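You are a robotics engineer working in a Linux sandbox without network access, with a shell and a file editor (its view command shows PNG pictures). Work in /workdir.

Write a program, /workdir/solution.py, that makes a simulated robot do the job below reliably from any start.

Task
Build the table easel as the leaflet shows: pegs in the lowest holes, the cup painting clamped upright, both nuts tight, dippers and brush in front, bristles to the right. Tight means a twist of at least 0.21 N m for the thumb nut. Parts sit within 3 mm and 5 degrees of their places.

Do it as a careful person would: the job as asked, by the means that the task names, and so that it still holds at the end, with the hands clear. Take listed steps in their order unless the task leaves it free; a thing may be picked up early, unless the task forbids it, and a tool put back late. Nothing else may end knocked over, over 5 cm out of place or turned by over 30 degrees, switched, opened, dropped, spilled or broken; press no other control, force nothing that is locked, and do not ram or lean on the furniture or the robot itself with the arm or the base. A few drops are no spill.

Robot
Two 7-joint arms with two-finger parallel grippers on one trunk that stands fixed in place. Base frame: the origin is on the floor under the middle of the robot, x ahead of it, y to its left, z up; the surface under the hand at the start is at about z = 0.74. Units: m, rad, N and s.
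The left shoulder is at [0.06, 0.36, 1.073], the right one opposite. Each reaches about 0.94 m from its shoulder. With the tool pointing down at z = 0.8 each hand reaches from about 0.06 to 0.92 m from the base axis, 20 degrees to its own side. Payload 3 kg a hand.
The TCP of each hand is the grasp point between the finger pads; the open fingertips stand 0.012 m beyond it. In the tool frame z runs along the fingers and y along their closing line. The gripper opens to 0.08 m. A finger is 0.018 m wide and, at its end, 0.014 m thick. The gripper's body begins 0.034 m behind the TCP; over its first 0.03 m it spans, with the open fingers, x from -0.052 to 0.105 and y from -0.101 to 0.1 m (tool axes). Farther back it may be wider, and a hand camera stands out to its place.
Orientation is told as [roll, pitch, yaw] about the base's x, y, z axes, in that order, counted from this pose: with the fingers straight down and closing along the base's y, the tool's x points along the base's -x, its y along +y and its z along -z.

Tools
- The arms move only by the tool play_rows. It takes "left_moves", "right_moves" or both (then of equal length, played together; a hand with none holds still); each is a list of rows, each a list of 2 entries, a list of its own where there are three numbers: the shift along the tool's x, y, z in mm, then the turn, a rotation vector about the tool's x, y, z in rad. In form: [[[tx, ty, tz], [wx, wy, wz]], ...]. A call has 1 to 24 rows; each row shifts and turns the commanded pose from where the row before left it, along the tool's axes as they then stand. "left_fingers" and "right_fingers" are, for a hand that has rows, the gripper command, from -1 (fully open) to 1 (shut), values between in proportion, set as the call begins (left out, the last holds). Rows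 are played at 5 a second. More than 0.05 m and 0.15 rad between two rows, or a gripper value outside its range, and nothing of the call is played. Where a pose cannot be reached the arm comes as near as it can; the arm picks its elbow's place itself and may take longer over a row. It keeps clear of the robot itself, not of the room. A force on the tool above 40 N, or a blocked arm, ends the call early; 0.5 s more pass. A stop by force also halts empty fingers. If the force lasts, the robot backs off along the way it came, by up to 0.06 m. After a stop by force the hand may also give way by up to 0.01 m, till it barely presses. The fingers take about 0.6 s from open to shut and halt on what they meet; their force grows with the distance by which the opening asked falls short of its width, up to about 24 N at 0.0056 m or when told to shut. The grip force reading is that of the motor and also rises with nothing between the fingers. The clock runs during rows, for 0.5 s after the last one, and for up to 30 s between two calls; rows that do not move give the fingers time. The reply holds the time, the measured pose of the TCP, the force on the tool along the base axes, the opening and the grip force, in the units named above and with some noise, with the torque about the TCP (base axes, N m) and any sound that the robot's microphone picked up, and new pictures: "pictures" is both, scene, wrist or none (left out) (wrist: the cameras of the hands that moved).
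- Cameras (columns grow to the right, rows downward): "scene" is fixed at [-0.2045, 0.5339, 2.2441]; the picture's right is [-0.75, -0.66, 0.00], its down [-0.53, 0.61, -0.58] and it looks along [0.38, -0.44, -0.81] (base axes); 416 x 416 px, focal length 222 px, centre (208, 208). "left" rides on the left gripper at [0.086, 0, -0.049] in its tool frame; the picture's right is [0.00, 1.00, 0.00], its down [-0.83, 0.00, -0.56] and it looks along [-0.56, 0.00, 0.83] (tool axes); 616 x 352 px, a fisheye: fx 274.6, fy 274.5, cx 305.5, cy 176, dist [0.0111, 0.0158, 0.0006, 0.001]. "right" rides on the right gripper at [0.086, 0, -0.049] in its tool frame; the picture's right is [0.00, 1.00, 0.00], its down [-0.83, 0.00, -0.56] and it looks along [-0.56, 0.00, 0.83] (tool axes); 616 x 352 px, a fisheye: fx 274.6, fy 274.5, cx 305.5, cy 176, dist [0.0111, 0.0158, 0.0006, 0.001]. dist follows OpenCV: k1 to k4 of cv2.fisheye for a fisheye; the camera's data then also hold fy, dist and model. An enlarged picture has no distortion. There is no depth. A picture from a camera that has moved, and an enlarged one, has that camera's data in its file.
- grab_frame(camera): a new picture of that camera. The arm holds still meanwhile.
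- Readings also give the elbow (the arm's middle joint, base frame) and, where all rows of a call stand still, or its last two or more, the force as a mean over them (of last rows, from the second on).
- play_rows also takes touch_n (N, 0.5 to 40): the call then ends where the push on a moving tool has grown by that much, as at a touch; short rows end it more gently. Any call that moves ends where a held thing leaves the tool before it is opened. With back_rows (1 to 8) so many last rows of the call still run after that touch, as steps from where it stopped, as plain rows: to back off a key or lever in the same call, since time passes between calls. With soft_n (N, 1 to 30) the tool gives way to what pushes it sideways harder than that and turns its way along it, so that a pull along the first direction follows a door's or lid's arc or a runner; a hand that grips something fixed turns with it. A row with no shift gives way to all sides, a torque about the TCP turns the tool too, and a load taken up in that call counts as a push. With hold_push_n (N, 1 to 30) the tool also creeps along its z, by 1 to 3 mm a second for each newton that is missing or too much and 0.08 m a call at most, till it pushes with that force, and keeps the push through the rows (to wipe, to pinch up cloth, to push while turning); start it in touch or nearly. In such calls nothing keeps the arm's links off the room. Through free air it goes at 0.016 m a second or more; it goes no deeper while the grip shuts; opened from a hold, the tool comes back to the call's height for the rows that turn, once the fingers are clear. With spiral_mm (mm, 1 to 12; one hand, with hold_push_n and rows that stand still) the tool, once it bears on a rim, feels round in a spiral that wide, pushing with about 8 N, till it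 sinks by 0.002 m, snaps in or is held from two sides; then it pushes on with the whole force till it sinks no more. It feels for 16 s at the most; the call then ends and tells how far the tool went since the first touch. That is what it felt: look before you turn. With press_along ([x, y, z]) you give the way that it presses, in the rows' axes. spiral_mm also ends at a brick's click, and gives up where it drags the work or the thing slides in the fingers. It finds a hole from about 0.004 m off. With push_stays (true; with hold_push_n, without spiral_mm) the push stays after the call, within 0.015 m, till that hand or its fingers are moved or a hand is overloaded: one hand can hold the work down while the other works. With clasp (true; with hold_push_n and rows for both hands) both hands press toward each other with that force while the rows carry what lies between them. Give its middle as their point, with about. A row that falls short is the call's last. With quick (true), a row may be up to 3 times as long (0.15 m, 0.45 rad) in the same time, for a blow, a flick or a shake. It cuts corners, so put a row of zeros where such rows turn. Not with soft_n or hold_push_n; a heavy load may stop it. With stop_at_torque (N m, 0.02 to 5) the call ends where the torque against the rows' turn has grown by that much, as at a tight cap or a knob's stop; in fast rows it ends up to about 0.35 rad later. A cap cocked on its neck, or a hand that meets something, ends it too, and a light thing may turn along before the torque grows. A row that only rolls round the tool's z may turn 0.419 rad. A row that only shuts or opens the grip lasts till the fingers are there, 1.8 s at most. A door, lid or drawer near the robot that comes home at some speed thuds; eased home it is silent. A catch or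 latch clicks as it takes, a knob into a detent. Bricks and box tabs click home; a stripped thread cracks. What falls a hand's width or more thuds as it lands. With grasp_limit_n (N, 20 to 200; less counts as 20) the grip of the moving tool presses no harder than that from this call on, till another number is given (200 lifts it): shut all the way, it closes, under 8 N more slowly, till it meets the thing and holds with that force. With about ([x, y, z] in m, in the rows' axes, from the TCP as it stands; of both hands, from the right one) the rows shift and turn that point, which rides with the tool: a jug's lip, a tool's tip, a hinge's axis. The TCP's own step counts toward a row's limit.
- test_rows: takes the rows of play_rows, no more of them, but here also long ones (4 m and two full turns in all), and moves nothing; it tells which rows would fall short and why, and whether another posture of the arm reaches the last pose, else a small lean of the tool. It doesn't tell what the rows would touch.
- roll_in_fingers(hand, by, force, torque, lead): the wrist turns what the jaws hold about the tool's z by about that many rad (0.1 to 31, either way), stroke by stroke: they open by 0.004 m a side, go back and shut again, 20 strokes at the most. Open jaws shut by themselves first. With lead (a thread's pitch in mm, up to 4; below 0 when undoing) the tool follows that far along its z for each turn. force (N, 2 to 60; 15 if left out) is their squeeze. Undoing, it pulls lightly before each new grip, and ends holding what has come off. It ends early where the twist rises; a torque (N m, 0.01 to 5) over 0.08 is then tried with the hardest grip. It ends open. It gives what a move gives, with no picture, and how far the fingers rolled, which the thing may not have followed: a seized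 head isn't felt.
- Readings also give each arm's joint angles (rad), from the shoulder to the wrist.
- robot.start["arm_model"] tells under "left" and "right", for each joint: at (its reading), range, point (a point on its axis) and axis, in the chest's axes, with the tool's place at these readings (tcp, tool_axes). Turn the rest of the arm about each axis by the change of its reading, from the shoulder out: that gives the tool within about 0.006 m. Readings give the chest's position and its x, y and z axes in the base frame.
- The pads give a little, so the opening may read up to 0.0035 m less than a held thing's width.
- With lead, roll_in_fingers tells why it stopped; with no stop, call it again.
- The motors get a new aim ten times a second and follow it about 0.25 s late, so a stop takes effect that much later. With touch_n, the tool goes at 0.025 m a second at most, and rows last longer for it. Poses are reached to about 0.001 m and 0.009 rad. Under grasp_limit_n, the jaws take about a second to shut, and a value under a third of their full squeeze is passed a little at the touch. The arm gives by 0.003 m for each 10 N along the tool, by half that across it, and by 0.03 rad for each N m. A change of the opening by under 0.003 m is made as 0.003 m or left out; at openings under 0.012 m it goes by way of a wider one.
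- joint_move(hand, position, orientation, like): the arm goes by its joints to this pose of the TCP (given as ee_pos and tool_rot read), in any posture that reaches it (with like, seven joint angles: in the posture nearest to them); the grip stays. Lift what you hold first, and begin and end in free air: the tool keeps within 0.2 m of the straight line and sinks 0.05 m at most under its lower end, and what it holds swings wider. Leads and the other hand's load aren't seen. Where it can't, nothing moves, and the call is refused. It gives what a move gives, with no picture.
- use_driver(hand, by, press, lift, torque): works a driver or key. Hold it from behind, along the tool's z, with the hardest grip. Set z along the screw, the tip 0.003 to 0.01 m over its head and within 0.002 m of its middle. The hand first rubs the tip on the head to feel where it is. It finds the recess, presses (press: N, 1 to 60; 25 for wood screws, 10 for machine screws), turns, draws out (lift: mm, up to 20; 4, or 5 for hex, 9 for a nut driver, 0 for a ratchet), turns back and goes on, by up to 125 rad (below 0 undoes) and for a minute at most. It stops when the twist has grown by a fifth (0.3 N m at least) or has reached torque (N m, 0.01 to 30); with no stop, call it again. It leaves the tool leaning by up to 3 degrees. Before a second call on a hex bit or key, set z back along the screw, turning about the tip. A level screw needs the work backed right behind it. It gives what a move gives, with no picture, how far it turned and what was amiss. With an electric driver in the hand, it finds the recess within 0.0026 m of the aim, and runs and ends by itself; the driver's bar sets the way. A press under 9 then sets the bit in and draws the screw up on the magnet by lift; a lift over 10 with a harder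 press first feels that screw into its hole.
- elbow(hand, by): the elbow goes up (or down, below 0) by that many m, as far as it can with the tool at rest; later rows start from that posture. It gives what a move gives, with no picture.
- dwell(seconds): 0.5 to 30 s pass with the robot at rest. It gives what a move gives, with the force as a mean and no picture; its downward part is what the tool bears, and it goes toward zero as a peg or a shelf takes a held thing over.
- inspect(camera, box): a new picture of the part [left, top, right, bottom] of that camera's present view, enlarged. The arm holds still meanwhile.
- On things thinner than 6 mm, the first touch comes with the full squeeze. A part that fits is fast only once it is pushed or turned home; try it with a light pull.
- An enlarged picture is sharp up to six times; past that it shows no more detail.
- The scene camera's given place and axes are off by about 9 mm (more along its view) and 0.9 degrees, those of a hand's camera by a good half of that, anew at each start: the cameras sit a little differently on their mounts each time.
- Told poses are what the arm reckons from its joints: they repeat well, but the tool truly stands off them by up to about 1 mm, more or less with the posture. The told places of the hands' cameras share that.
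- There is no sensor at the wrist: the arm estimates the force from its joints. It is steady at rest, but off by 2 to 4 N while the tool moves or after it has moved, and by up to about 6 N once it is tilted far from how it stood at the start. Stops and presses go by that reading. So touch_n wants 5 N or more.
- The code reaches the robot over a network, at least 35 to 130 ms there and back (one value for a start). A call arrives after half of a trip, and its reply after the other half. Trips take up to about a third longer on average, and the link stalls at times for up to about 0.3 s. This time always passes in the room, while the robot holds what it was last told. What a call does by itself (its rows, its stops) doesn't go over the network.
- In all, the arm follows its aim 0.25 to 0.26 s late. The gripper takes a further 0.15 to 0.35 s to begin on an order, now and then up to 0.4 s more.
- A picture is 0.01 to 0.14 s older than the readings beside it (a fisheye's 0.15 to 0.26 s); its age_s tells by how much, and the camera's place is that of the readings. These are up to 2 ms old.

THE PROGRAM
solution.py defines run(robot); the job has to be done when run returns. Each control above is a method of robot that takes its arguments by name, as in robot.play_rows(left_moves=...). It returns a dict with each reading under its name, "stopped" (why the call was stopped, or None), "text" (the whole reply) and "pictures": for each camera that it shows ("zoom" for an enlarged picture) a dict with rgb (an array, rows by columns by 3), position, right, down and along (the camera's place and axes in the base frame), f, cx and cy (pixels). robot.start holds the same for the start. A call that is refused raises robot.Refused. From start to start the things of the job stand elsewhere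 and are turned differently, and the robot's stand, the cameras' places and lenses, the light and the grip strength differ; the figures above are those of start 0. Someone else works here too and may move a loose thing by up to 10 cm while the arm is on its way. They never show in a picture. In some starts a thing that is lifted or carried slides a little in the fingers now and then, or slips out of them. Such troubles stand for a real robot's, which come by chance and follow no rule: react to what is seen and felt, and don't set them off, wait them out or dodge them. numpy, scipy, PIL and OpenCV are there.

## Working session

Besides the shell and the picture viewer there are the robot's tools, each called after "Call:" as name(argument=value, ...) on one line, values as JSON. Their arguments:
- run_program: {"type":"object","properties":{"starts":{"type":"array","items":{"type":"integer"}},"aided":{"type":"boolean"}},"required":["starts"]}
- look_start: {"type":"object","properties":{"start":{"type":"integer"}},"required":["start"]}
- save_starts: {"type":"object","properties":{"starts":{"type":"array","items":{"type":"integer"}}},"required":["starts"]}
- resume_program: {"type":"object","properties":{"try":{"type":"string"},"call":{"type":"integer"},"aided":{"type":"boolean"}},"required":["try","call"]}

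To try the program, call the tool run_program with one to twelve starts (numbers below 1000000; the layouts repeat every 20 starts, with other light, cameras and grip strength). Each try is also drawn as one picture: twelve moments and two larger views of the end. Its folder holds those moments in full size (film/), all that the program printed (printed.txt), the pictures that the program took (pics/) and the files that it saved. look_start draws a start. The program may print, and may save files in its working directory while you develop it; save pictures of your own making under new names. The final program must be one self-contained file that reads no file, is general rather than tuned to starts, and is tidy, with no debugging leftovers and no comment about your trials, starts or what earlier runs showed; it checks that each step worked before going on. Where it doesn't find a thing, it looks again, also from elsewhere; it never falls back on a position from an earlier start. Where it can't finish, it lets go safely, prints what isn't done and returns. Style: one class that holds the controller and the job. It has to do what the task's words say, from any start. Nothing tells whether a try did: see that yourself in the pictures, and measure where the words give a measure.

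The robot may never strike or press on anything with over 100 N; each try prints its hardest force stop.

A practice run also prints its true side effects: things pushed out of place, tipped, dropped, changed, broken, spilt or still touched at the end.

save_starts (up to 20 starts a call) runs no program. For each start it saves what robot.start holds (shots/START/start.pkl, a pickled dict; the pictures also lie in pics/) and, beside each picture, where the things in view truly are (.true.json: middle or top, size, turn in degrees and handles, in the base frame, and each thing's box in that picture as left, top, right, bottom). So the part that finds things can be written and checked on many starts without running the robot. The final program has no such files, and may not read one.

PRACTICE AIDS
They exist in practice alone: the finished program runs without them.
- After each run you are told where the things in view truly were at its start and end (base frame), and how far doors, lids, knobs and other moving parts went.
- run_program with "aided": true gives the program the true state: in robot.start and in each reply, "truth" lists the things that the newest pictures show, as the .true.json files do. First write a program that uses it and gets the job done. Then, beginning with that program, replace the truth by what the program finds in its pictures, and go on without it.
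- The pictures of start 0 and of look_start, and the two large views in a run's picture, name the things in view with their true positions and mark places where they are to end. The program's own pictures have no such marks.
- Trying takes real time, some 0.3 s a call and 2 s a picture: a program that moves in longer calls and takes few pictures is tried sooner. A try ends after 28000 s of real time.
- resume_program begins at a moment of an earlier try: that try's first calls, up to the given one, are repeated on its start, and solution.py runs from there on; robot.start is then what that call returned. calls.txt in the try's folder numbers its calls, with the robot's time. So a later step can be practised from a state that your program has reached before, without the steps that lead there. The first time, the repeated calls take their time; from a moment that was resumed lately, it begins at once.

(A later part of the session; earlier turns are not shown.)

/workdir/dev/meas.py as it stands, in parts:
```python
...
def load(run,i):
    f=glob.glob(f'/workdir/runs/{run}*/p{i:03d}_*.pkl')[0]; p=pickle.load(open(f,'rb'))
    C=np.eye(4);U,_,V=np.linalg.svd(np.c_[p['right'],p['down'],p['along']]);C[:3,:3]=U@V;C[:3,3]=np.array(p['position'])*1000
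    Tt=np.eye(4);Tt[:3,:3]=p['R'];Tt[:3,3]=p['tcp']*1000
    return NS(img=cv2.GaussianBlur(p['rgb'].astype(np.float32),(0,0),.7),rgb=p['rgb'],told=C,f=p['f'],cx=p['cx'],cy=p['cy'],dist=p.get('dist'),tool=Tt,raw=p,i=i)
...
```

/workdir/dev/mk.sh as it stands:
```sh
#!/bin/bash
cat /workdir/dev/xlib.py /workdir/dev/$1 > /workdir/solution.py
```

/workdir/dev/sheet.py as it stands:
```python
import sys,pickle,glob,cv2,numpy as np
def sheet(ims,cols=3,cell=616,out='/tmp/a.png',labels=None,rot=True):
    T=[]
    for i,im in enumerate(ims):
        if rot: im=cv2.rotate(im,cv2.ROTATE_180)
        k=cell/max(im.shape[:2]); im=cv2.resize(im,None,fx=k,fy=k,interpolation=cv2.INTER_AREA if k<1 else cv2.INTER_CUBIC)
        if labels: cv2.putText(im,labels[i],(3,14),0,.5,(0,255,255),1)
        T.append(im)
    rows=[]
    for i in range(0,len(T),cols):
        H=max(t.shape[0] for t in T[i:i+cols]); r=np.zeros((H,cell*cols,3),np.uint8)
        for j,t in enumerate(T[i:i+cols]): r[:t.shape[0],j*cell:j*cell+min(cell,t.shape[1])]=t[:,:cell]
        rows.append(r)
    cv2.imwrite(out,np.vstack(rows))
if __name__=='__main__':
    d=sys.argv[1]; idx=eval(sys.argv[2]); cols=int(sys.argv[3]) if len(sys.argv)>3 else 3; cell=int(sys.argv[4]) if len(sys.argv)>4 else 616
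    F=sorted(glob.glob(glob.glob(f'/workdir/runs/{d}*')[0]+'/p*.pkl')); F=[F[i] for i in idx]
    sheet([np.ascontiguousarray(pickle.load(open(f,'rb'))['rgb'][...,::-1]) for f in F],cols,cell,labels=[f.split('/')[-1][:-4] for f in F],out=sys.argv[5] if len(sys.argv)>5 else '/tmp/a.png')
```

View /tmp/a.png

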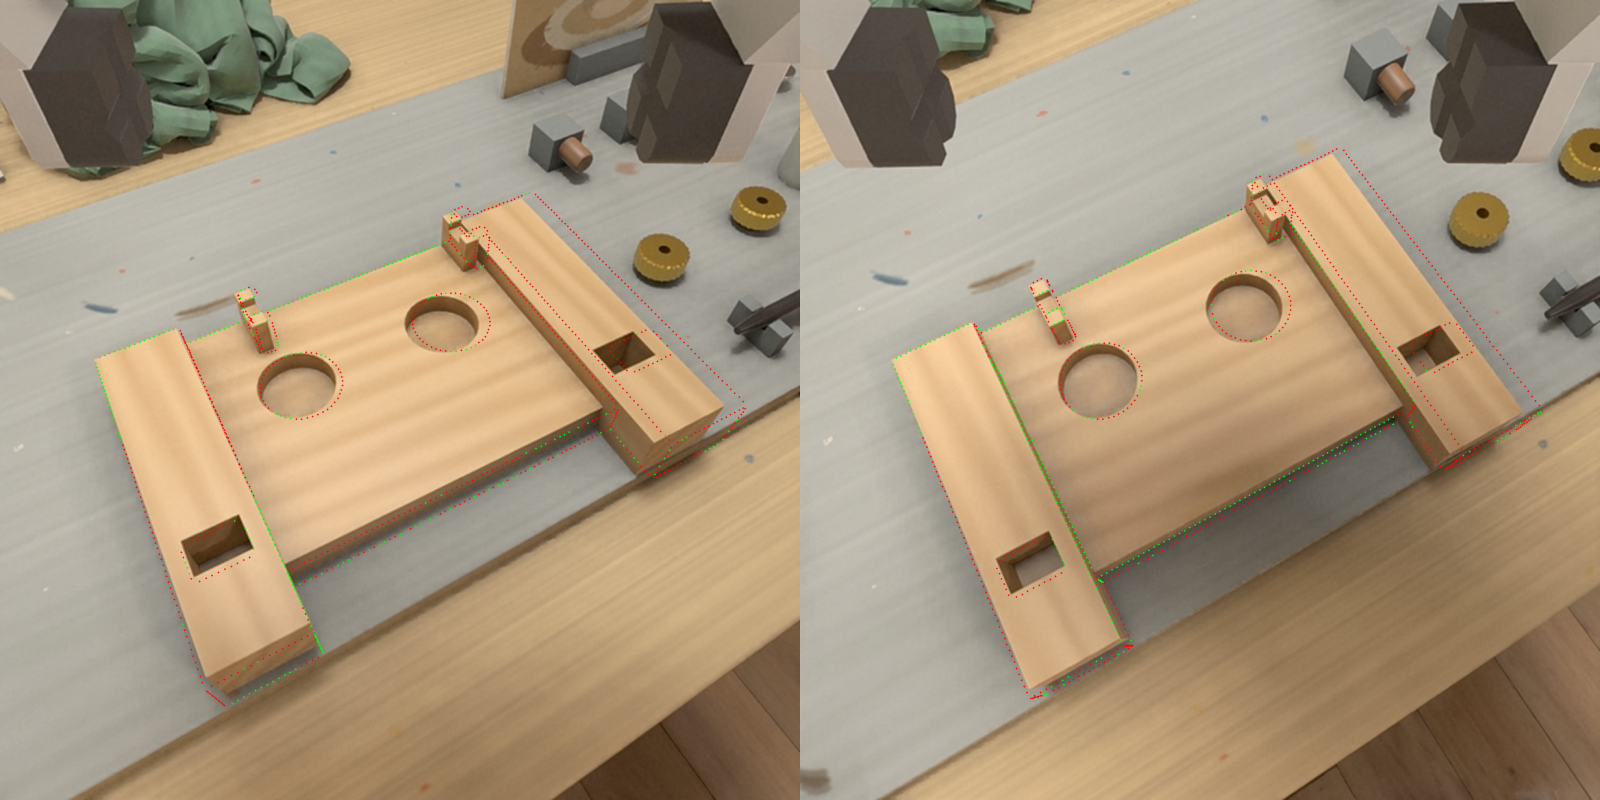

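```bash
mkdir -p /workdir/src; cd /workdir; cat > src/10_geometry.py <<'E'
import itertools
import time
from types import SimpleNamespace as Record

import cv2
import numpy as np
from scipy.ndimage import maximum_filter1d
from scipy.optimize import least_squares
from scipy.spatial.transform import Rotation

X, Y, Z = np.eye(3)


# ---------------------------------------------------------------- poses (4 x 4, mm)

def frame(position=(0, 0, 0), turn=(0, 0, 0)):
    """A pose from a position and a rotation vector or matrix."""
    pose = np.eye(4)
    pose[:3, :3] = turn if np.ndim(turn) == 2 else Rotation.from_rotvec(turn).as_matrix()
    pose[:3, 3] = position
    return pose


def shift(x=0.0, y=0.0, z=0.0):
    return frame((x, y, z))


def spin(axis, degrees):
    return frame(turn=axis * np.radians(degrees))


def nudge(six):
    return frame(six[:3], six[3:])


def as_six(pose):
    return np.r_[pose[:3, 3], Rotation.from_matrix(pose[:3, :3]).as_rotvec()]


def inverse(pose):
    return frame(-pose[:3, :3].T @ pose[:3, 3], pose[:3, :3].T)


def carry(pose, points):
    return np.asarray(points, float) @ pose[:3, :3].T + pose[:3, 3]


def moved(pose, by):
    """The pose shifted along the base axes."""
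    return frame(by) @ pose


def unit(vectors):
    return vectors / (np.linalg.norm(vectors, axis=-1, keepdims=True) + 1e-12)


def heading(pose):
    """Yaw in degrees, read from the pose's y axis."""
    return np.degrees(np.arctan2(-pose[0, 1], pose[1, 1]))


def angle(a, b):
    return np.degrees(np.arccos(np.clip(unit(a) @ unit(b), -1, 1)))


def wrapped(degrees):
    return (degrees + 180) % 360 - 180


def spread(mm, degrees):
    """Standard deviations of a pose along and about its own axes."""
    return np.r_[np.broadcast_to(mm, 3), np.radians(np.broadcast_to(degrees, 3))]


# ---------------------------------------------------------------- shapes

def box(x0, x1, y0, y1, z0, z1):
    return np.sort(np.array([[x0, y0, z0], [x1, y1, z1]], float), axis=0)


def corners(block):
    return np.array(list(itertools.product(*block.T)))


def within(points, blocks):
    blocks = np.reshape(blocks, (-1, 2, 3))
    return ((points[:, None] > blocks[:, 0]) & (points[:, None] < blocks[:, 1])).all(2).any(1)


def hidden(points, eye, blocks):
    """Which points have one of the blocks between them and the eye."""
    ray = eye - points
    ray = np.where(np.abs(ray) < 1e-9, 1e-9, ray)[:, None]
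    a, b = (blocks[:, 0] + 0.1 - points[:, None]) / ray, (blocks[:, 1] - 0.1 - points[:, None]) / ray
    enter, leave = np.minimum(a, b).max(2), np.maximum(a, b).min(2)
    return ((leave > np.maximum(enter, 0)) & (enter < 1)).any(1)


def line(start, end, step, normals=((0, 0, 0), (0, 0, 0))):
    """Edge samples: rows of point, tangent and the normals of the two faces that meet there."""
    start, end = np.array(start, float), np.array(end, float)
    count = max(2, int(np.linalg.norm(end - start) / step))
    points = np.linspace(start, end, count + 2)[1:-1]
    return np.stack(np.broadcast_arrays(points, unit(end - start), *np.array(normals, float)), 1)


def ring(centre, radius, face, wall=False, count=40):
    """Samples of a circle that is seen from the side `face`; with `wall` also from outside."""
    face = np.array(face, float)
    turn = np.linspace(0, 2 * np.pi, count, endpoint=False)[:, None]
    out = np.cos(turn) * np.roll(face, 1) + np.sin(turn) * np.roll(face, 2)
    return np.stack(np.broadcast_arrays(centre + radius * out, np.cross(face, out), face,
                                        out if wall else face), 1)


def block_edges(blocks, cuts=(), step=2.5):
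    """Samples of the creases of a body made of blocks with blocks cut out of it."""
    samples = []
    for block, axis, i, j in itertools.product([*blocks, *cuts], range(3), (0, 1), (0, 1)):
        ends = block.copy()
        ends[:, (axis + 1) % 3], ends[:, (axis + 2) % 3] = block[i, (axis + 1) % 3], block[j, (axis + 2) % 3]
        samples.append(line(*ends, step))
    samples = np.vstack(samples)
    filled = 0
    for a, b in itertools.product((-0.05, 0.05), repeat=2):
        probe = samples[:, 0] + a * np.roll(samples[:, 1], 1, 1) + b * np.roll(samples[:, 1], 2, 1)
        filled = filled + (within(probe, blocks) & ~within(probe, cuts))
    return samples[filled % 2 == 1]


def shape(blocks, edges, rods=(), opaque=None):
    """blocks: room taken; edges: samples; rods: (start, end, radius), seen by their outlines;
    opaque: the blocks that hide the shape's own edges."""
    blocks = np.reshape(blocks, (-1, 2, 3))
    bounds = np.array([blocks[:, 0].min(0), blocks[:, 1].max(0)])
    return Record(blocks=blocks, edges=np.vstack(edges), rods=list(rods), bounds=bounds,
                  opaque=blocks if opaque is None else np.reshape(opaque, (-1, 2, 3)))


def seen_edges(model, eye):
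    """Points and tangents of the model's edges that can be seen from the eye (model axes)."""
    edges = model.edges
    facing = np.einsum('nij,nj->ni', edges[:, 2:], unit(eye - edges[:, 0]))
    edges = [edges[(facing.max(1) > 0.05) | ~edges[:, 2].any(1)]]
    for start, end, radius in model.rods:
        along = unit(np.subtract(end, start))
        towards = eye - start - along * ((eye - start) @ along)
        near = min(radius / np.linalg.norm(towards), 1)
        for side in (-1, 1):
            out = radius * (unit(towards) * near + side * np.cross(along, unit(towards)) * np.sqrt(1 - near ** 2))
            edges.append(line(start + out, end + out, max(0.7, np.linalg.norm(np.subtract(end, start)) / 40)))
    edges = np.vstack(edges)
    edges = edges[~hidden(edges[:, 0], eye, model.opaque)]
    return edges[:, 0], edges[:, 1]
E
cat > src/30_vision.py <<'E'
# ---------------------------------------------------------------- pictures

def project(view, points):
    """Pixels of points given in the camera's axes."""
    if view.dist is None:
        flat = points[..., :2] / np.maximum(points[..., 2:], 1e-3)
    else:
        radius = np.linalg.norm(points[..., :2], axis=-1, keepdims=True) + 1e-9
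        off_axis = np.arctan2(radius, points[..., 2:])
        flat = points[..., :2] / radius * off_axis * np.polyval([*view.dist[::-1], 1], off_axis ** 2)
    return flat * view.f + view.centre


def in_picture(view, pixels, border=3):
    return ((pixels > border) & (pixels < np.array(view.image.shape[1::-1]) - 1 - border)).all(-1)


def sample(image, pixels):
    pixels = pixels.astype(np.float32)
    return cv2.remap(image, pixels[..., 0], pixels[..., 1], cv2.INTER_LINEAR, borderMode=cv2.BORDER_REPLICATE)


def outline(model, pose, view, cover):
    """The model's edges in a view: pixels, normals, and how far a change of pose moves each.
    cover: (pose, blocks) of what may stand in front."""
    eye = view.camera[:3, 3]
    points, tangents = seen_edges(model, carry(inverse(pose), eye))
    to_camera = inverse(view.camera) @ pose
    free = in_picture(view, project(view, carry(to_camera, points))) & (carry(to_camera, points)[:, 2] > 10)
    for place, blocks in [view.hand, *cover]:
        free &= ~hidden(carry(inverse(place) @ pose, points), carry(inverse(place), eye), blocks)
    points, tangents = points[free], tangents[free]
    pixels = project(view, carry(to_camera, points))

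    def flow(motion):
        return (project(view, carry(to_camera, points + 1e-3 * motion)) - pixels) / 1e-3

    normals = unit(flow(tangents))[:, ::-1] * (1, -1)
    motions = [X, Y, Z] + [np.cross(axis, points) for axis in (X, Y, Z)]
    return pixels, normals, np.stack([(flow(motion) * normals).sum(1) for motion in motions], 1)


def edge_profile(view, pixels, normals, reach):
    """Edge strength (0 to 1) at the crests along each normal, in half pixels from -reach to reach,
    and the exact offset of each crest."""
    steps = np.arange(-2 * reach - 2, 2 * reach + 3) / 2
    across = pixels[:, None] + normals[:, None] * steps[:, None]
    colour = np.mean([sample(view.image, across + k * (normals[:, None, ::-1] * (1, -1))) for k in (-2, -1, 0, 1, 2)], 0)
    slope = np.linalg.norm(colour[:, 2:] - colour[:, :-2], axis=2)
    before, here, after = slope[:, :-2], slope[:, 1:-1], slope[:, 2:]
    crest = (here >= before) & (here > after) & (here > 0.45 * maximum_filter1d(here, 11, axis=1))
    offset = steps[2:-2] + 0.25 * (before - after) / np.minimum(before - 2 * here + after, -1e-6)
    return np.where(crest, here ** 2 / (here ** 2 + view.grain ** 2), 0), offset


def widened(strength, offset, width):
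    """For each place along the normals: the support of the best crest nearby, and where that lies."""
    count = strength.shape[1]
    support, target = np.zeros_like(strength), np.zeros_like(strength)
    for k in range(-min(int(5 * width), count - 1), min(int(5 * width), count - 1) + 1):
        to, source = slice(max(0, -k), count - max(0, k)), slice(max(0, k), count - max(0, -k))
        value = strength[:, source] * np.exp(-0.5 * (k / 2 / width) ** 2)
        better = value > support[:, to]
        support[:, to][better], target[:, to][better] = value[better], offset[:, source][better]
    return support, target


def fit(model, guess, views, doubt, cover=(), search=True):
    """Lay the model on the edges in the views. guess and doubt (see spread) are the prior.
    Gives the pose, the share of its edges that were found, their count, and the pose's information."""
    rng = np.random.default_rng(0)
    state, prior = np.zeros(6), np.diag(1 / doubt ** 2)
    result = Record(pose=guess, score=0.0, count=0, information=prior)
    for stage in range(0 if search else 2, 5):
        parts = [(view, *outline(model, guess @ nudge(state), view, cover)) for view in views]
        parts = [part for part in parts if len(part[1])]
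        if sum(len(part[1]) for part in parts) < 12:
            return result
        if stage < 2:
            thin = max(1, sum(len(part[1]) for part in parts) // 300)
            parts = [(view, *(column[::thin] for column in rest)) for view, *rest in parts]
        gain = np.vstack([part[3] for part in parts])
        scatter = np.percentile(np.linalg.norm(gain * doubt, axis=1), 80)
        reach = int(np.clip((2.5, 0.8, 0, 0, 0)[stage] * scatter, 5, 90))
        strength, offset = map(np.vstack, zip(*(edge_profile(*part[:3], reach) for part in parts)))
        rows = np.arange(len(gain))

        def look_up(tables, changes):
            place = np.rint(2 * (changes @ gain.T + reach)).astype(int)
            inside = (place >= 0) & (place <= 4 * reach)
            return [table[rows, np.clip(place, 0, 4 * reach)] * inside for table in tables]

        def merit(support, changes):
            return look_up([support], changes)[0].mean(1) - 0.004 * (((state + changes) / doubt) ** 2).sum(1)

        changes, widths = np.zeros((1, 6)), [1.5, 1.0] if stage == 2 else [0.8]
        if stage < 2:
            widths = np.geomspace(max(1.5, reach / 10), 1.0, 4)
            changes = np.vstack([changes, rng.normal(size=(4000, 6)) * doubt * (1.1, 0.35)[stage]])
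        for width, keep in zip(widths, (150, 60, 20, 8)):
            support, target = widened(strength, offset, width)
            changes = changes[np.argsort(-merit(support, changes))[:keep]]
            for _ in range(3):
                weight, aim = look_up([support, target], changes)
                weight = weight / width ** 2
                information = np.einsum('hn,ni,nj->hij', weight, gain, gain, optimize=True) + prior
                changes = np.linalg.solve(information, ((weight * aim) @ gain - prior @ state)[..., None])[..., 0]
        best = np.argmax(merit(support, changes))
        state = state + changes[best]
    found = look_up([support], changes)[0][best]
    return Record(pose=guess @ nudge(state), score=found.mean(), count=len(found), information=information[best])
E
cat > dev/off.py <<'E'
"""offline helpers on top of the source parts"""
import glob,pickle,sys,json
for f in sorted(glob.glob('/workdir/src/[123]*.py')): exec(compile(open(f).read(),f,'exec'))
sys.path.insert(0,'/workdir/dev')
from sheet import sheet
np.set_printoptions(precision=2,suppress=True,linewidth=200)
K6=np.array([1,1,1,1000,1000,1000])
def mkview(p,fix=np.eye(4)):
    told=frame(np.array(p['position'])*1000,Rotation.from_matrix(np.c_[p['right'],p['down'],p['along']]).as_matrix())
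    tool=frame(p['tcp']*1000,p['R']);w=p['width']*500
    im=cv2.GaussianBlur(np.sqrt(p['rgb'].astype(np.float32)/255),(0,0),.7)
    return Record(image=im,rgb=p['rgb'],told=told,camera=told@fix,f=p['f'],centre=np.array([p['cx'],p['cy']])-.5,dist=p.get('dist'),tool=tool,grain=0.015,raw=p,
        hand=(tool,np.array([box(-16,16,s*(w-6),s*(w+32),-40,18) for s in(-1,1)])))
def loadv(run,i,fix=np.eye(4)):
    return mkview(pickle.load(open(glob.glob(f'/workdir/runs/{run}*/p{i:03d}_*.pkl')[0],'rb')),fix)
def draw(v,items,k=2,crop=False,cover=()):
    im=cv2.resize(np.ascontiguousarray(((v.rgb[...,::-1]/255)**.75*255).astype(np.uint8)),None,fx=k,fy=k,interpolation=cv2.INTER_CUBIC);A=[]
    for m,T in items:
        u,n,_=outline(m,T,v,cover)
        if not len(u): continue
        s,o=edge_profile(v,u,n,5);s=widened(s,o,.8)[0][:,10];A.append(u)
        for a,b in zip(u,s): cv2.circle(im,tuple(np.round((a+.5)*k-.5).astype(int)),1,(0,255,0) if b>.4 else (0,0,255),-1)
    if crop and A:
        A=np.vstack(A)*k;lo=np.maximum(A.min(0)-40,0).astype(int);hi=(A.max(0)+40).astype(int);im=im[lo[1]:hi[1],lo[0]:hi[0]]
    return np.ascontiguousarray(im)
def show(T): return f"{T[:3,3]} {Rotation.from_matrix(T[:3,:3]).as_euler('xyz',degrees=True)}"
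E
cat > src/20_parts.py <<'E'
def make_foot():
    blocks = [box(-80, 80, 80, 120, 0, 30), box(-80, 80, -80, -120, 0, 30), box(-80, 50, -80, 80, 0, 18),
              box(-79, -55, 68, 76, 18, 39), box(-79, -55, -49, -41, 18, 39)]
    cuts = [box(26.75, 43.25, side * 87.75, side * 112.25, 4, 30) for side in (1, -1)]
    cuts += [box(-72.3, -61.7, y - 4, y + 4, 34, 39) for y in (72, -45)]
    return shape(blocks, [block_edges(blocks, cuts)] + [ring((-30, y, 18), 18.9, Z) for y in (40, -40)])


FOOT = make_foot()
E
cat > /tmp/m4.py <<'E'
exec(open('/workdir/dev/off.py').read())
T0=shift(693,-3,752)@spin(Z,178);out=[]
for i in list(range(3,15))+list(range(18,30)):
    v=loadv('006',i);t=time.time()
    r=fit(FOOT,T0,[v],spread(8,1.2))
    out.append((i,v.told,inverse(v.told)@r.pose,v.raw['state'][v.raw['hand']+'_joint angles'],v.tool))
    print(i,show(r.pose),round(r.score,2),r.count,round(time.time()-t,2))
pickle.dump(out,open('/tmp/pnp6.pkl','wb'))
for S in (out[:12],out[12:]):
    def res(x):
        return np.ravel([as_six(inverse(T0@nudge(x[:6]))@C@nudge(x[6:])@M)*[1,1,1,300,300,300] for i,C,M,q,_ in S])
    s=least_squares(res,np.zeros(12));print('foot',s.x[:6]*K6,'fix',s.x[6:]*K6);print(s.fun.reshape(-1,6)*[1,1,1,3.33,3.33,3.33])
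E
python3 /tmp/m4.py
```

```text
3 [685.81   0.02 753.48] [ -0.44  -0.49 178.97] 0.9 994 0.11
4 [685.82  -2.58 753.77] [ -0.54  -0.55 178.99] 0.91 926 0.09
5 [687.41  -3.83 751.3 ] [ -0.16  -0.24 179.08] 0.83 991 0.1
6 [685.72  -2.44 755.14] [ -0.77  -0.78 178.84] 0.89 1002 0.1
7 [687.16  -2.45 755.3 ] [ -0.83  -0.21 178.97] 0.88 988 0.1
8 [685.38  -3.24 752.19] [ -0.18  -0.84 178.8 ] 0.9 997 0.1
9 [688.68  -5.69 754.06] [ -0.37  -0.51 178.99] 0.89 853 0.13
10 [692.44  -6.82 754.76] [ -0.4   -0.35 178.94] 0.87 839 0.13
11 [686.75   1.08 751.95] [ -0.19  -0.39 178.92] 0.87 985 0.1
12 [688.35   2.35 751.36] [ -0.24  -0.39 178.91] 0.88 972 0.1
13 [685.49  -2.3  752.02] [ -0.21  -0.39 179.07] 0.89 993 0.1
14 [687.03  -4.07 752.85] [ -0.34  -0.42 178.98] 0.89 999 0.09
18 [701.57  -4.47 745.19] [  0.51  -0.4  178.1 ] 0.89 996 0.09
19 [700.47  -9.24 745.04] [  0.43  -0.54 178.06] 0.88 912 0.09
20 [701.72  -9.92 748.96] [  0.32  -0.51 177.93] 0.89 977 0.09
21 [698.46  -7.98 742.74] [  0.38  -0.64 178.22] 0.87 996 0.09
22 [701.53  -7.3  745.48] [  0.34  -0.54 178.21] 0.9 994 0.09
23 [699.35 -11.42 745.63] [  0.41  -0.5  177.99] 0.88 971 0.09
24 [694.09 -14.4  745.98] [  0.04  -0.49 178.1 ] 0.88 911 0.09
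25 [688.07 -14.01 747.37] [ -0.24  -0.34 178.04] 0.88 831 0.12
26 [702.37  -0.57 747.07] [  0.47  -0.17 178.08] 0.89 928 0.09
27 [699.46   4.48 746.88] [  0.44   0.11 178.09] 0.89 978 0.09
28 [700.57 -10.37 746.42] [  0.36  -0.56 177.97] 0.9 980 0.1
29 [701.78  -9.47 747.56] [  0.39  -0.47 178.06] 0.87 979 0.09
foot [ 1.75 -1.37  1.77 -5.58 -7.56 -6.69] fix [  3.45   4.44   2.8    0.23 -16.06  17.65]
[[ 0.28 -0.31 -0.15  1.17 -1.01 -0.09]
 [ 0.35 -0.38  0.14 -0.81 -0.66  0.28]
 [-0.9   0.79 -0.55 -1.25  0.61  2.14]
 [ 0.46 -0.41  0.15  0.12 -1.33 -0.68]
 [-0.82 -0.55  1.23 -1.61 -1.39  1.43]
 [ 0.67  0.02 -1.03  1.2   1.32 -1.6 ]
 [ 0.03 -0.51  0.88 -0.33 -0.08  0.06]
 [-0.34  0.15  2.05 -0.81  0.78 -0.79]
 [ 0.17  0.23 -0.77  1.44  0.83 -1.04]
 [ 0.24  0.43 -1.37  0.54  1.14 -1.19]
 [-0.05  0.61 -0.72  1.34  0.13  1.45]
 [-0.1  -0.08  0.14 -0.99 -0.33  0.02]]
foot [ 0.97  0.95  0.04  1.88 -2.07  4.54] fix [ -2.06  -5.64 -11.29  -4.06   7.58   1.86]
[[ 0.31  0.03  0.05 -0.36 -1.03  0.08]
 [-0.15 -0.01 -0.08  1.15 -0.38 -0.77]
 [ 0.16 -0.19 -0.03  0.34 -0.45 -0.72]
 [ 0.01 -0.2  -0.03 -0.08 -1.77 -0.02]
 [-0.05  0.03  0.04 -0.12  0.37  0.28]
 [-0.1   0.15 -0.09  0.23 -0.77 -0.73]
 [ 0.12  0.27 -0.05  0.69  1.43  0.63]
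 [-0.17 -0.12  0.31 -0.14  1.22  0.2 ]
 [ 0.07 -0.01  0.05 -1.46  0.39  0.75]
 [-0.21 -0.1  -0.19 -1.54  1.16  0.89]
 [ 0.05  0.07 -0.35  0.41 -0.89 -1.  ]
 [-0.04  0.08  0.36  0.88  0.71  0.43]]
```

```bash
cd /workdir; cat > /tmp/m5.py <<'E'
exec(open('/workdir/dev/off.py').read())
out=pickle.load(open('/tmp/pnp6.pkl','rb'));st=pickle.load(open('shots/3/start.pkl','rb'))
T0=shift(693,-3,752)@spin(Z,178)
def fk(h,q):
    m=st['arm_model'][h];T=shift(0,0,1073)
    for a,p,q0,qq in zip(np.array(m['axis']),np.array(m['point'])*1000,m['at'],q):
        T=T@frame(p)@frame(turn=unit(a)*(qq-q0))@frame(-p)
    return T@frame(np.array(m['tcp'])*1000,Rotation.from_matrix(np.array(m['tool_axes']).T).as_matrix())
for h,S in (('right',out[:12]),('left',out[12:])):
    print(np.array([as_six(inverse(fk(h,q))@tool)*K6 for i,C,M,q,tool in S])[:6])
    for mode in ('joint','toolrot','baserot'):
        def res(x):
            r=[]
            for i,C,M,q,tool in S:
                if mode=='joint': E=fk(h,np.array(q)+x[12:19])@inverse(fk(h,q))
                elif mode=='toolrot': E=frame(tool[:3,3])@frame(turn=x[12:15])@frame(-tool[:3,3])
                else: E=np.eye(4)
                r.append(as_six(inverse(T0@nudge(x[:6]))@E@C@nudge(x[6:12])@M)*[1,1,1,300,300,300])
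            return np.r_[np.ravel(r),x[12:]*20,x[3:5]*(3000 if mode!='baserot' else 0),x[2]*.3]
        s=least_squares(res,np.zeros(19));R=s.fun[:72].reshape(-1,6)*[1,1,1,3.33,3.33,3.33]
        print(h,mode,'foot',s.x[:6]*K6,'fix',s.x[6:12]*K6,'par',s.x[12:]*1000,'rms',R.std(0))
E
python3 /tmp/m5.py
```

```text
[[-0.72 -0.68  0.16  0.78 -0.66 -1.12]
 [-0.12  0.24 -0.39  0.54 -0.43 -0.56]
 [ 0.46 -0.03  0.39  0.37  1.37 -1.49]
 [ 0.07  0.14 -0.06  1.19 -0.96 -1.41]
 [-0.36  0.17 -0.97 -0.4  -1.83 -0.54]
 [-0.51  0.05 -0.7   0.01 -1.79 -0.48]]
right joint foot [-1.74  4.03  0.41 -0.02 -0.01 -2.7 ] fix [  2.25   3.01   4.13  -0.44 -13.37  11.  ] par [-0.   -3.65 -6.71  4.89 -4.88 -4.9   0.17] rms [0.12 0.12 0.24 0.86 0.65 0.69]
right toolrot foot [ 0.23 -0.27  1.61  0.01  0.02  5.58] fix [  2.36   4.17   3.11   0.51 -15.62  17.53] par [-6.05 -7.83 11.92  0.    0.    0.    0.  ] rms [0.18 0.23 0.38 1.   0.97 1.15]
right baserot foot [ 1.75 -1.37  1.49 -5.58 -7.56 -6.7 ] fix [  3.45   4.26   3.01   0.23 -16.06  17.65] par [0. 0. 0. 0. 0. 0. 0.] rms [0.47 0.43 0.95 1.06 0.91 1.12]
[[ 0.18 -0.46 -0.4   0.85  0.09  0.72]
 [ 0.14  0.01 -0.3   0.35  0.04 -0.14]
 [-0.85 -0.18 -0.24  0.47 -2.3   0.25]
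 [-0.07  0.31 -1.19  0.58 -1.67 -0.7 ]
 [ 0.62 -0.26 -0.52 -0.03  0.43  0.48]
 [-0.16 -0.35  0.87  0.34  0.57 -1.03]]
left joint foot [ 0.2  -0.13  0.01  0.04 -0.01  3.87] fix [ -1.96  -5.93 -10.96  -4.17   7.47   3.7 ] par [ 0.   -1.11 -1.33  0.97 -0.97 -0.94  0.27] rms [0.16 0.13 0.25 0.78 1.05 0.56]
left toolrot foot [ 0.56  0.62  0.06  0.01 -0.    4.42] fix [ -2.07  -5.67 -11.25  -3.98   7.4    2.24] par [ 1.63 -2.13  0.28  0.    0.    0.    0.  ] rms [0.14 0.14 0.19 0.77 1.   0.63]
left baserot foot [ 0.97  0.95  0.03  1.88 -2.07  4.54] fix [ -2.06  -5.65 -11.29  -4.06   7.58   1.86] par [0. 0. 0. 0. 0. 0. 0.] rms [0.15 0.13 0.18 0.8  0.98 0.63]
```

```bash
cd /workdir; cat > /tmp/m6.py <<'E'
exec(open('/workdir/dev/off.py').read())
import meas as M
from types import SimpleNamespace as NS
def toshape(m):
    e=[block_edges(m['pos'],m.get('neg',[]))]+[ring(np.array(c,float),r,np.eye(3)[a]*(1 if a==2 else -1)) for c,r,a in m.get('circ',[])]
    return shape(m['pos'],e)
def bar(d):
    m=dict(pos=[box(-d.w,d.w,-d.l,d.l,0,d.h)],neg=[box(d.mx-d.ma,d.mx+d.ma,s*100-d.mb,s*100+d.mb,0,d.h) for s in(-1,1)])
    if hasattr(d,'gx'): m['neg'].append(box(d.gx-d.ga,d.gx+d.ga,-d.gl,d.gl,10,d.h))
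    return m
def rail(d): return dict(pos=[box(-d.w,d.w,-d.l,d.l,0,d.h)],circ=[((0,s*100,d.h),d.r,2) for s in(-1,1)])
DC=dict(w=24.5,l=122,h=18,mx=8.5,ma=8.5,mb=12.5);DL=dict(w=27,l=122,h=22,mx=11,ma=8.5,mb=12.5,gx=-7,ga=4.5,gl=92.5)
S=[]
for k,(mk,D,T0,ids) in enumerate([(bar,DC,shift(739,401,752),(39,41,43,45)),(bar,DL,shift(624,485,752)@spin(Z,-16),(38,40,42,44))]):
    for i in ids:
        v=loadv('005',i);r=fit(toshape(mk(NS(**D))),T0,[v],spread(8,1.2));print(i,show(r.pose),round(r.score,2));S.append((k,T0,v.told,inverse(v.told)@r.pose))
s=least_squares(lambda x:np.r_[np.ravel([as_six(inverse(T0@nudge(x[6+6*k:12+6*k]))@C@nudge(x[:6])@Mm)*[1,1,1,100,100,100] for k,T0,C,Mm in S]),x[6:]*np.tile([1,1,1,100,100,100],2)],np.zeros(18))
print(s.x.reshape(3,6)*K6);fix=s.x[:6]
kw=dict(off=-.5,viewsd=(1,.003),rngs=(8,5,3,2,2),fixsd=(1,.002))
V=[M.load('005',i) for i in (39,41,43,45)]
_,T,fix=M.fit(bar,DC,['w','h','mx','ma','mb','l'],shift(739,401,752)@nudge(s.x[6:12]),V,fix,**kw)
D=dict(w=12,l=118,h=12,r=3.5);M.fit(rail,D,D,T@shift(72,0,0),V,fix,**kw)
V=[M.load('005',i) for i in (38,40,42,44)]
M.fit(bar,DL,DL,shift(624,485,752)@spin(Z,-16)@nudge(s.x[12:]),V,fix,**kw)
print(list(fix));np.save('/tmp/fixL0.npy',fix)
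def bx(v,u,x,T=np.eye(4),ax=0):
    u=np.array(v.img.shape[1::-1])-1-np.array(u)*max(v.img.shape)/460;C=np.linalg.inv(T)@v.told@nudge(fix);d=C[:3,:3]@np.r_[(u-[v.cx,v.cy])/v.f,1];return C[:3,3]+d*(x-C[ax,3])/d[ax]
T=shift(878,365,752)
v=M.load('005',47)
for n,u in [('h1',(699-460,1181-920)),('h2',(706-460,1113-920)),('h3',(713-460,1040-920)),('racktop',(690-460,1236-920))]: print(n,bx(v,u,-8,T))
for n,u in [('rackfront',(795-460,1257-920)),('rackback',(763-460,1182-920))]: print(n,bx(v,u,22,T,2))
print(bx(v,(785-460,1324-920),0,T,2))
v=M.load('005',48)
for n,u,x in [('tip',(1207-920,955-920),0),('edge',(1190-920,1220-920),-8),('line',(1190-920,1237-920),-8),('top',(1190-920,1195-920),-6)]: print(n,bx(v,u,x,T))
E
python3 /tmp/m6.py
```

```text
39 [737.64 394.09 759.55] [-0.41 -0.26  0.27] 0.91
41 [732.56 393.89 756.4 ] [-0.64 -0.33 -0.46] 0.83
43 [729.82 402.65 756.38] [-0.36  0.16 -0.13] 0.85
45 [742.75 392.72 758.43] [ 0.24 -0.98  0.25] 0.91
38 [620.26 477.51 760.57] [ -0.41  -0.59 -15.4 ] 0.62
40 [616.05 477.86 755.59] [ -0.2    0.05 -15.6 ] 0.64
42 [613.53 487.13 756.91] [ -0.6    2.14 -15.64] 0.66
44 [624.46 477.84 748.57] [ -1.32   2.02 -15.38] 0.63
[[ 3.88  0.75  6.78 -5.08 10.28 11.91]
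 [ 0.38 -0.02  0.47  4.5  -8.5  -4.93]
 [-1.1   0.45 -1.04  0.4  11.52  2.5 ]]
[(39, 398, 0.99, 0.07), (41, 407, 0.97, 0.08), (43, 433, 0.73, 0.09), (45, 407, 0.76, 0.07)]
w=24.35±0.02  h=19.97±0.07  mx=8.42±0.03  ma=8.48±0.03  mb=12.50±0.04  l=121.97±0.05
pose [739.23 401.65 750.58] [ 0.42 -0.78 -0.29] fix [ 4.5   1.4   7.23 -2.96 10.25 11.85] ± [0.7  0.73 0.86 1.61 1.69 1.87]
[(39, 314, 0.89, 0.07), (41, 404, 0.96, 0.1), (43, 417, 0.99, 0.1), (45, 404, 0.95, 0.06)]
w=11.93±0.04  l=117.86±0.06  h=11.86±0.07  r=3.50±0.02
pose [810.67 401.32 752.66] [ 0.17 -0.68 -0.4 ] fix [ 4.86  1.43  7.55 -2.27  9.5  10.94] ± [0.72 0.78 0.89 1.66 1.7  1.91]
[(38, 567, 0.92, 0.12), (40, 567, 0.85, 0.1), (42, 567, 0.95, 0.16), (44, 468, 0.85, 0.15)]
w=26.87±0.02  l=121.96±0.06  h=22.08±0.21  mx=10.86±0.04  ma=8.55±0.03  mb=12.53±0.04  gx=-6.01±0.03  ga=4.48±0.02  gl=92.57±0.09
pose [623.31 485.97 752.23] [  0.38   0.08 -15.81] fix [ 4.21  1.88  7.6  -1.67 10.13 11.72] ± [0.72 0.73 0.86 1.65 1.69 1.85]
[np.float64(4.495320980135457), np.float64(1.4035428369251868), np.float64(7.2298843355255205), np.float64(-0.0029635572864380446), np.float64(0.010251129381675179), np.float64(0.011848233586894578)]
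h1 [-8.    0.9  48.59]
h2 [-8.    0.64 73.77]
h3 [-8.    0.53 98.54]
racktop [-8.    2.23 26.56]
rackfront [-13.64 -30.97  22.  ]
rackback [ 26.46 -31.54  22.  ]
[-20.61 -28.3    0.  ]
tip [  0.    -0.95 247.46]
edge [ -8.     0.13 215.77]
line [ -8.    -0.08 213.68]
top [ -6.    -0.06 218.94]
```

```bash
cd /workdir; cat > /tmp/m7.py <<'E'
exec(open('/workdir/dev/off.py').read())
import meas as M
from types import SimpleNamespace as NS
fix=np.array([3.95,5.81,1.22,.00358,.00323,-.00699])
def bx(v,u,x,T=np.eye(4),ax=2,cell=460):
    u=np.array(v.img.shape[1::-1])-1-np.array(u)*max(v.img.shape)/cell;C=np.linalg.inv(T)@v.told@nudge(fix);d=C[:3,:3]@np.r_[(u-[v.cx,v.cy])/v.f,1];return C[:3,3]+d*(x-C[ax,3])/d[ax]
T=shift(802,-155,752);v=M.load('005',24)
for n,u in [('blk bottom fr',(1195-920,843-460)),('blk bottom br',(1315-920,819-460))]: print(n,bx(v,u,0,T))
p=bx(v,(1195-920,843-460),0,T)
for n,u in [('top fr',(1207-920,724-460)),('top br',(1333-920,700-460))]: print(n,bx(v,u,p[1],T,1))
print('head',bx(v,(1060-920,748-460),0,T,1),bx(v,(1170-920,722-460),0,T,1))
T=shift(886,-195,752);v=M.load('005',22)
for n,u,z in [('stand bl',(175,813-460),0),('stand br',(296,814-460),0),('paint bl',(85,803-460),0),('paint br',(385,805-460),0),('mat br',(436,779-460),0)]: print(n,bx(v,u,z,T))
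print(bx(v,(175,783-460),bx(v,(175,813-460),0,T)[0],T,0))
v=M.load('005',35)
for n,u,z in [('tip',(992-920,694-460),16),('ferrule',(1230-920,699-460),16),('bristle',(1294-920,699-460),16),('end',(1317-920,699-460),16),('taper',(1040-920,695-460),16),('r1',(1015-920,719-460),0),('r1',(1034-920,719-460),0),('r1 back',(1030-920,675-460),15),('r2',(1206-920,721-460),0),('r2',(1224-920,721-460),0),('mat',(1349-920,748-460),0)]: print(n,bx(v,u,z,T))
fix=np.load('/tmp/fixL0.npy');v=M.load('005',39)
for n,u,z in [('mat bl',(498-460,77),0),('rack',(543-460,118),26),('rack',(772-460,118),26),('rack',(543-460,81),26),('rackbottom',(547-460,153),0)]: print(n,bx(v,u,z,T))
# hand, seen by the right camera in run 4
fix=np.array([3.95,5.81,1.22,.00358,.00323,-.00699])
def hand(i,pts,ax,val):
    v=M.load('004',i);s=v.raw['state'];T=frame(np.array(s['left_ee_pos'])*1000,Rotation.from_euler('xyz',s['left_tool_rot']).as_matrix()@np.diag([-1.,1,-1]))
    for n,u,*k in pts: print(i,n,bx(v,u,(k[0] if k else val),T,ax,616))
hand(8,[('cam low',(229,390),-12),('cam out',(206,360),-12),('cam top',(238,339),-12),('cam in',(261,370),12),('stalk',(329,322)),('box low out',(455,398),-18),('box top in',(420,342),-18),('body',(342,412),-100),('body',(408,412),-100),('bodytop',(408,283),-100),('tip',(374,495),-50),('l7',(309,270)),('l7',(443,270)),('l7top',(443,210)),('top',(410,0))],1,0)
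hand(10,[('bump',(1706-1232,250),-50),('bump',(1650-1232,275),-60),('bump',(1600-1232,211),-45),('body',(1381-1232,380),-20),('body',(1720-1232,380),-20),('box',(1521-1232,395),-52),('box',(1580-1232,328),-52),('fing',(1440-1232,420),-10),('fing',(1658-1232,420),-10),('fing',(1459-1232,470),-9),('fing',(1449-1232,445),-9)],0,0)
hand(9,[('top',(935-616,26)),('side',(996-616,120)),('l6',(870-616,200))],0,0)
E
python3 /tmp/m7.py; python3 dev/sheet.py 005 '[36,37,13,12]' 2 700
```

```text
blk bottom fr [  0.64 -10.2    0.  ]
blk bottom br [ 21.83 -11.04   0.  ]
top fr [  0.35 -10.2   23.35]
top br [ 21.94 -10.2   22.85]
head [-19.31   0.    16.6 ] [-0.6   0.   17.17]
stand bl [-10.59  35.78   0.  ]
stand br [-11.49 -35.63   0.  ]
paint bl [ 0.88 91.01  0.  ]
paint br [ -0.9  -90.45   0.  ]
mat br [  32.29 -130.8     0.  ]
[-10.59  34.81  19.53]
tip [-248.54  124.42   16.  ]
ferrule [-250.86  -38.52   16.  ]
bristle [-250.57  -82.18   16.  ]
end [-250.46  -97.86   16.  ]
taper [-249.     91.48   16.  ]
r1 [-265.75  114.01    0.  ]
r1 [-265.66  100.21    0.  ]
r1 back [-235.18   99.05   15.  ]
r2 [-266.23  -24.55    0.  ]
r2 [-266.14  -37.58    0.  ]
mat [-284.89 -127.39    0.  ]
mat bl [ 37.95 729.75   0.  ]
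rack [-13.28 690.53  26.  ]
rack [-16.68 529.44  26.  ]
rack [ 14.29 690.53  26.  ]
rackbottom [-23.98 691.81   0.  ]
8 cam low [ 93.32 -12.   -50.02]
8 cam out [107.82 -12.   -69.18]
8 cam top [ 87.   -12.   -82.62]
8 cam in [ 76.33  12.   -63.6 ]
8 stalk [ 29.29   0.   -94.78]
8 box low out [-52.06 -18.   -45.55]
8 box top in [-29.31 -18.   -80.75]
8 body [  16.81 -100.    -39.2 ]
8 body [ -17.17 -100.    -39.35]
8 bodytop [ -16.49 -100.   -104.4 ]
8 tip [ -0.41 -50.    12.05]
8 l7 [  42.29    0.   -128.17]
8 l7 [ -45.15    0.   -128.48]
8 l7top [ -44.55    0.   -166.41]
8 top [ -21.84    0.   -294.01]
10 bump [ -50.     82.15 -123.61]
10 bump [ -60.     51.51 -108.77]
10 bump [ -45.     26.06 -144.1 ]
10 body [-20.   -97.18 -53.04]
10 body [-20.    99.58 -55.73]
10 box [-52.   -14.75 -45.93]
10 box [-52.    16.25 -81.88]
10 fing [-10.   -64.31 -29.77]
10 fing [-10.    65.99 -31.59]
10 fing [ -9.   -52.98   0.3 ]
10 fing [ -9.   -59.03 -14.76]
9 top [   0.     -2.21 -299.86]
9 side [   0.    -45.2  -238.47]
9 l6 [   0.     43.01 -184.3 ]
```

```bash
cd /workdir; python3 -c "
exec(open('dev/off.py').read())
L=[draw(loadv('005',i),[],1) for i in (13,14,15,12,37,36)]
L[0]=L[0][100:500,100:500];L[1]=L[1][100:500,100:500];L[5]=L[5][150:400]
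sheet(L,3,560)"
```

```text
(no output)
```

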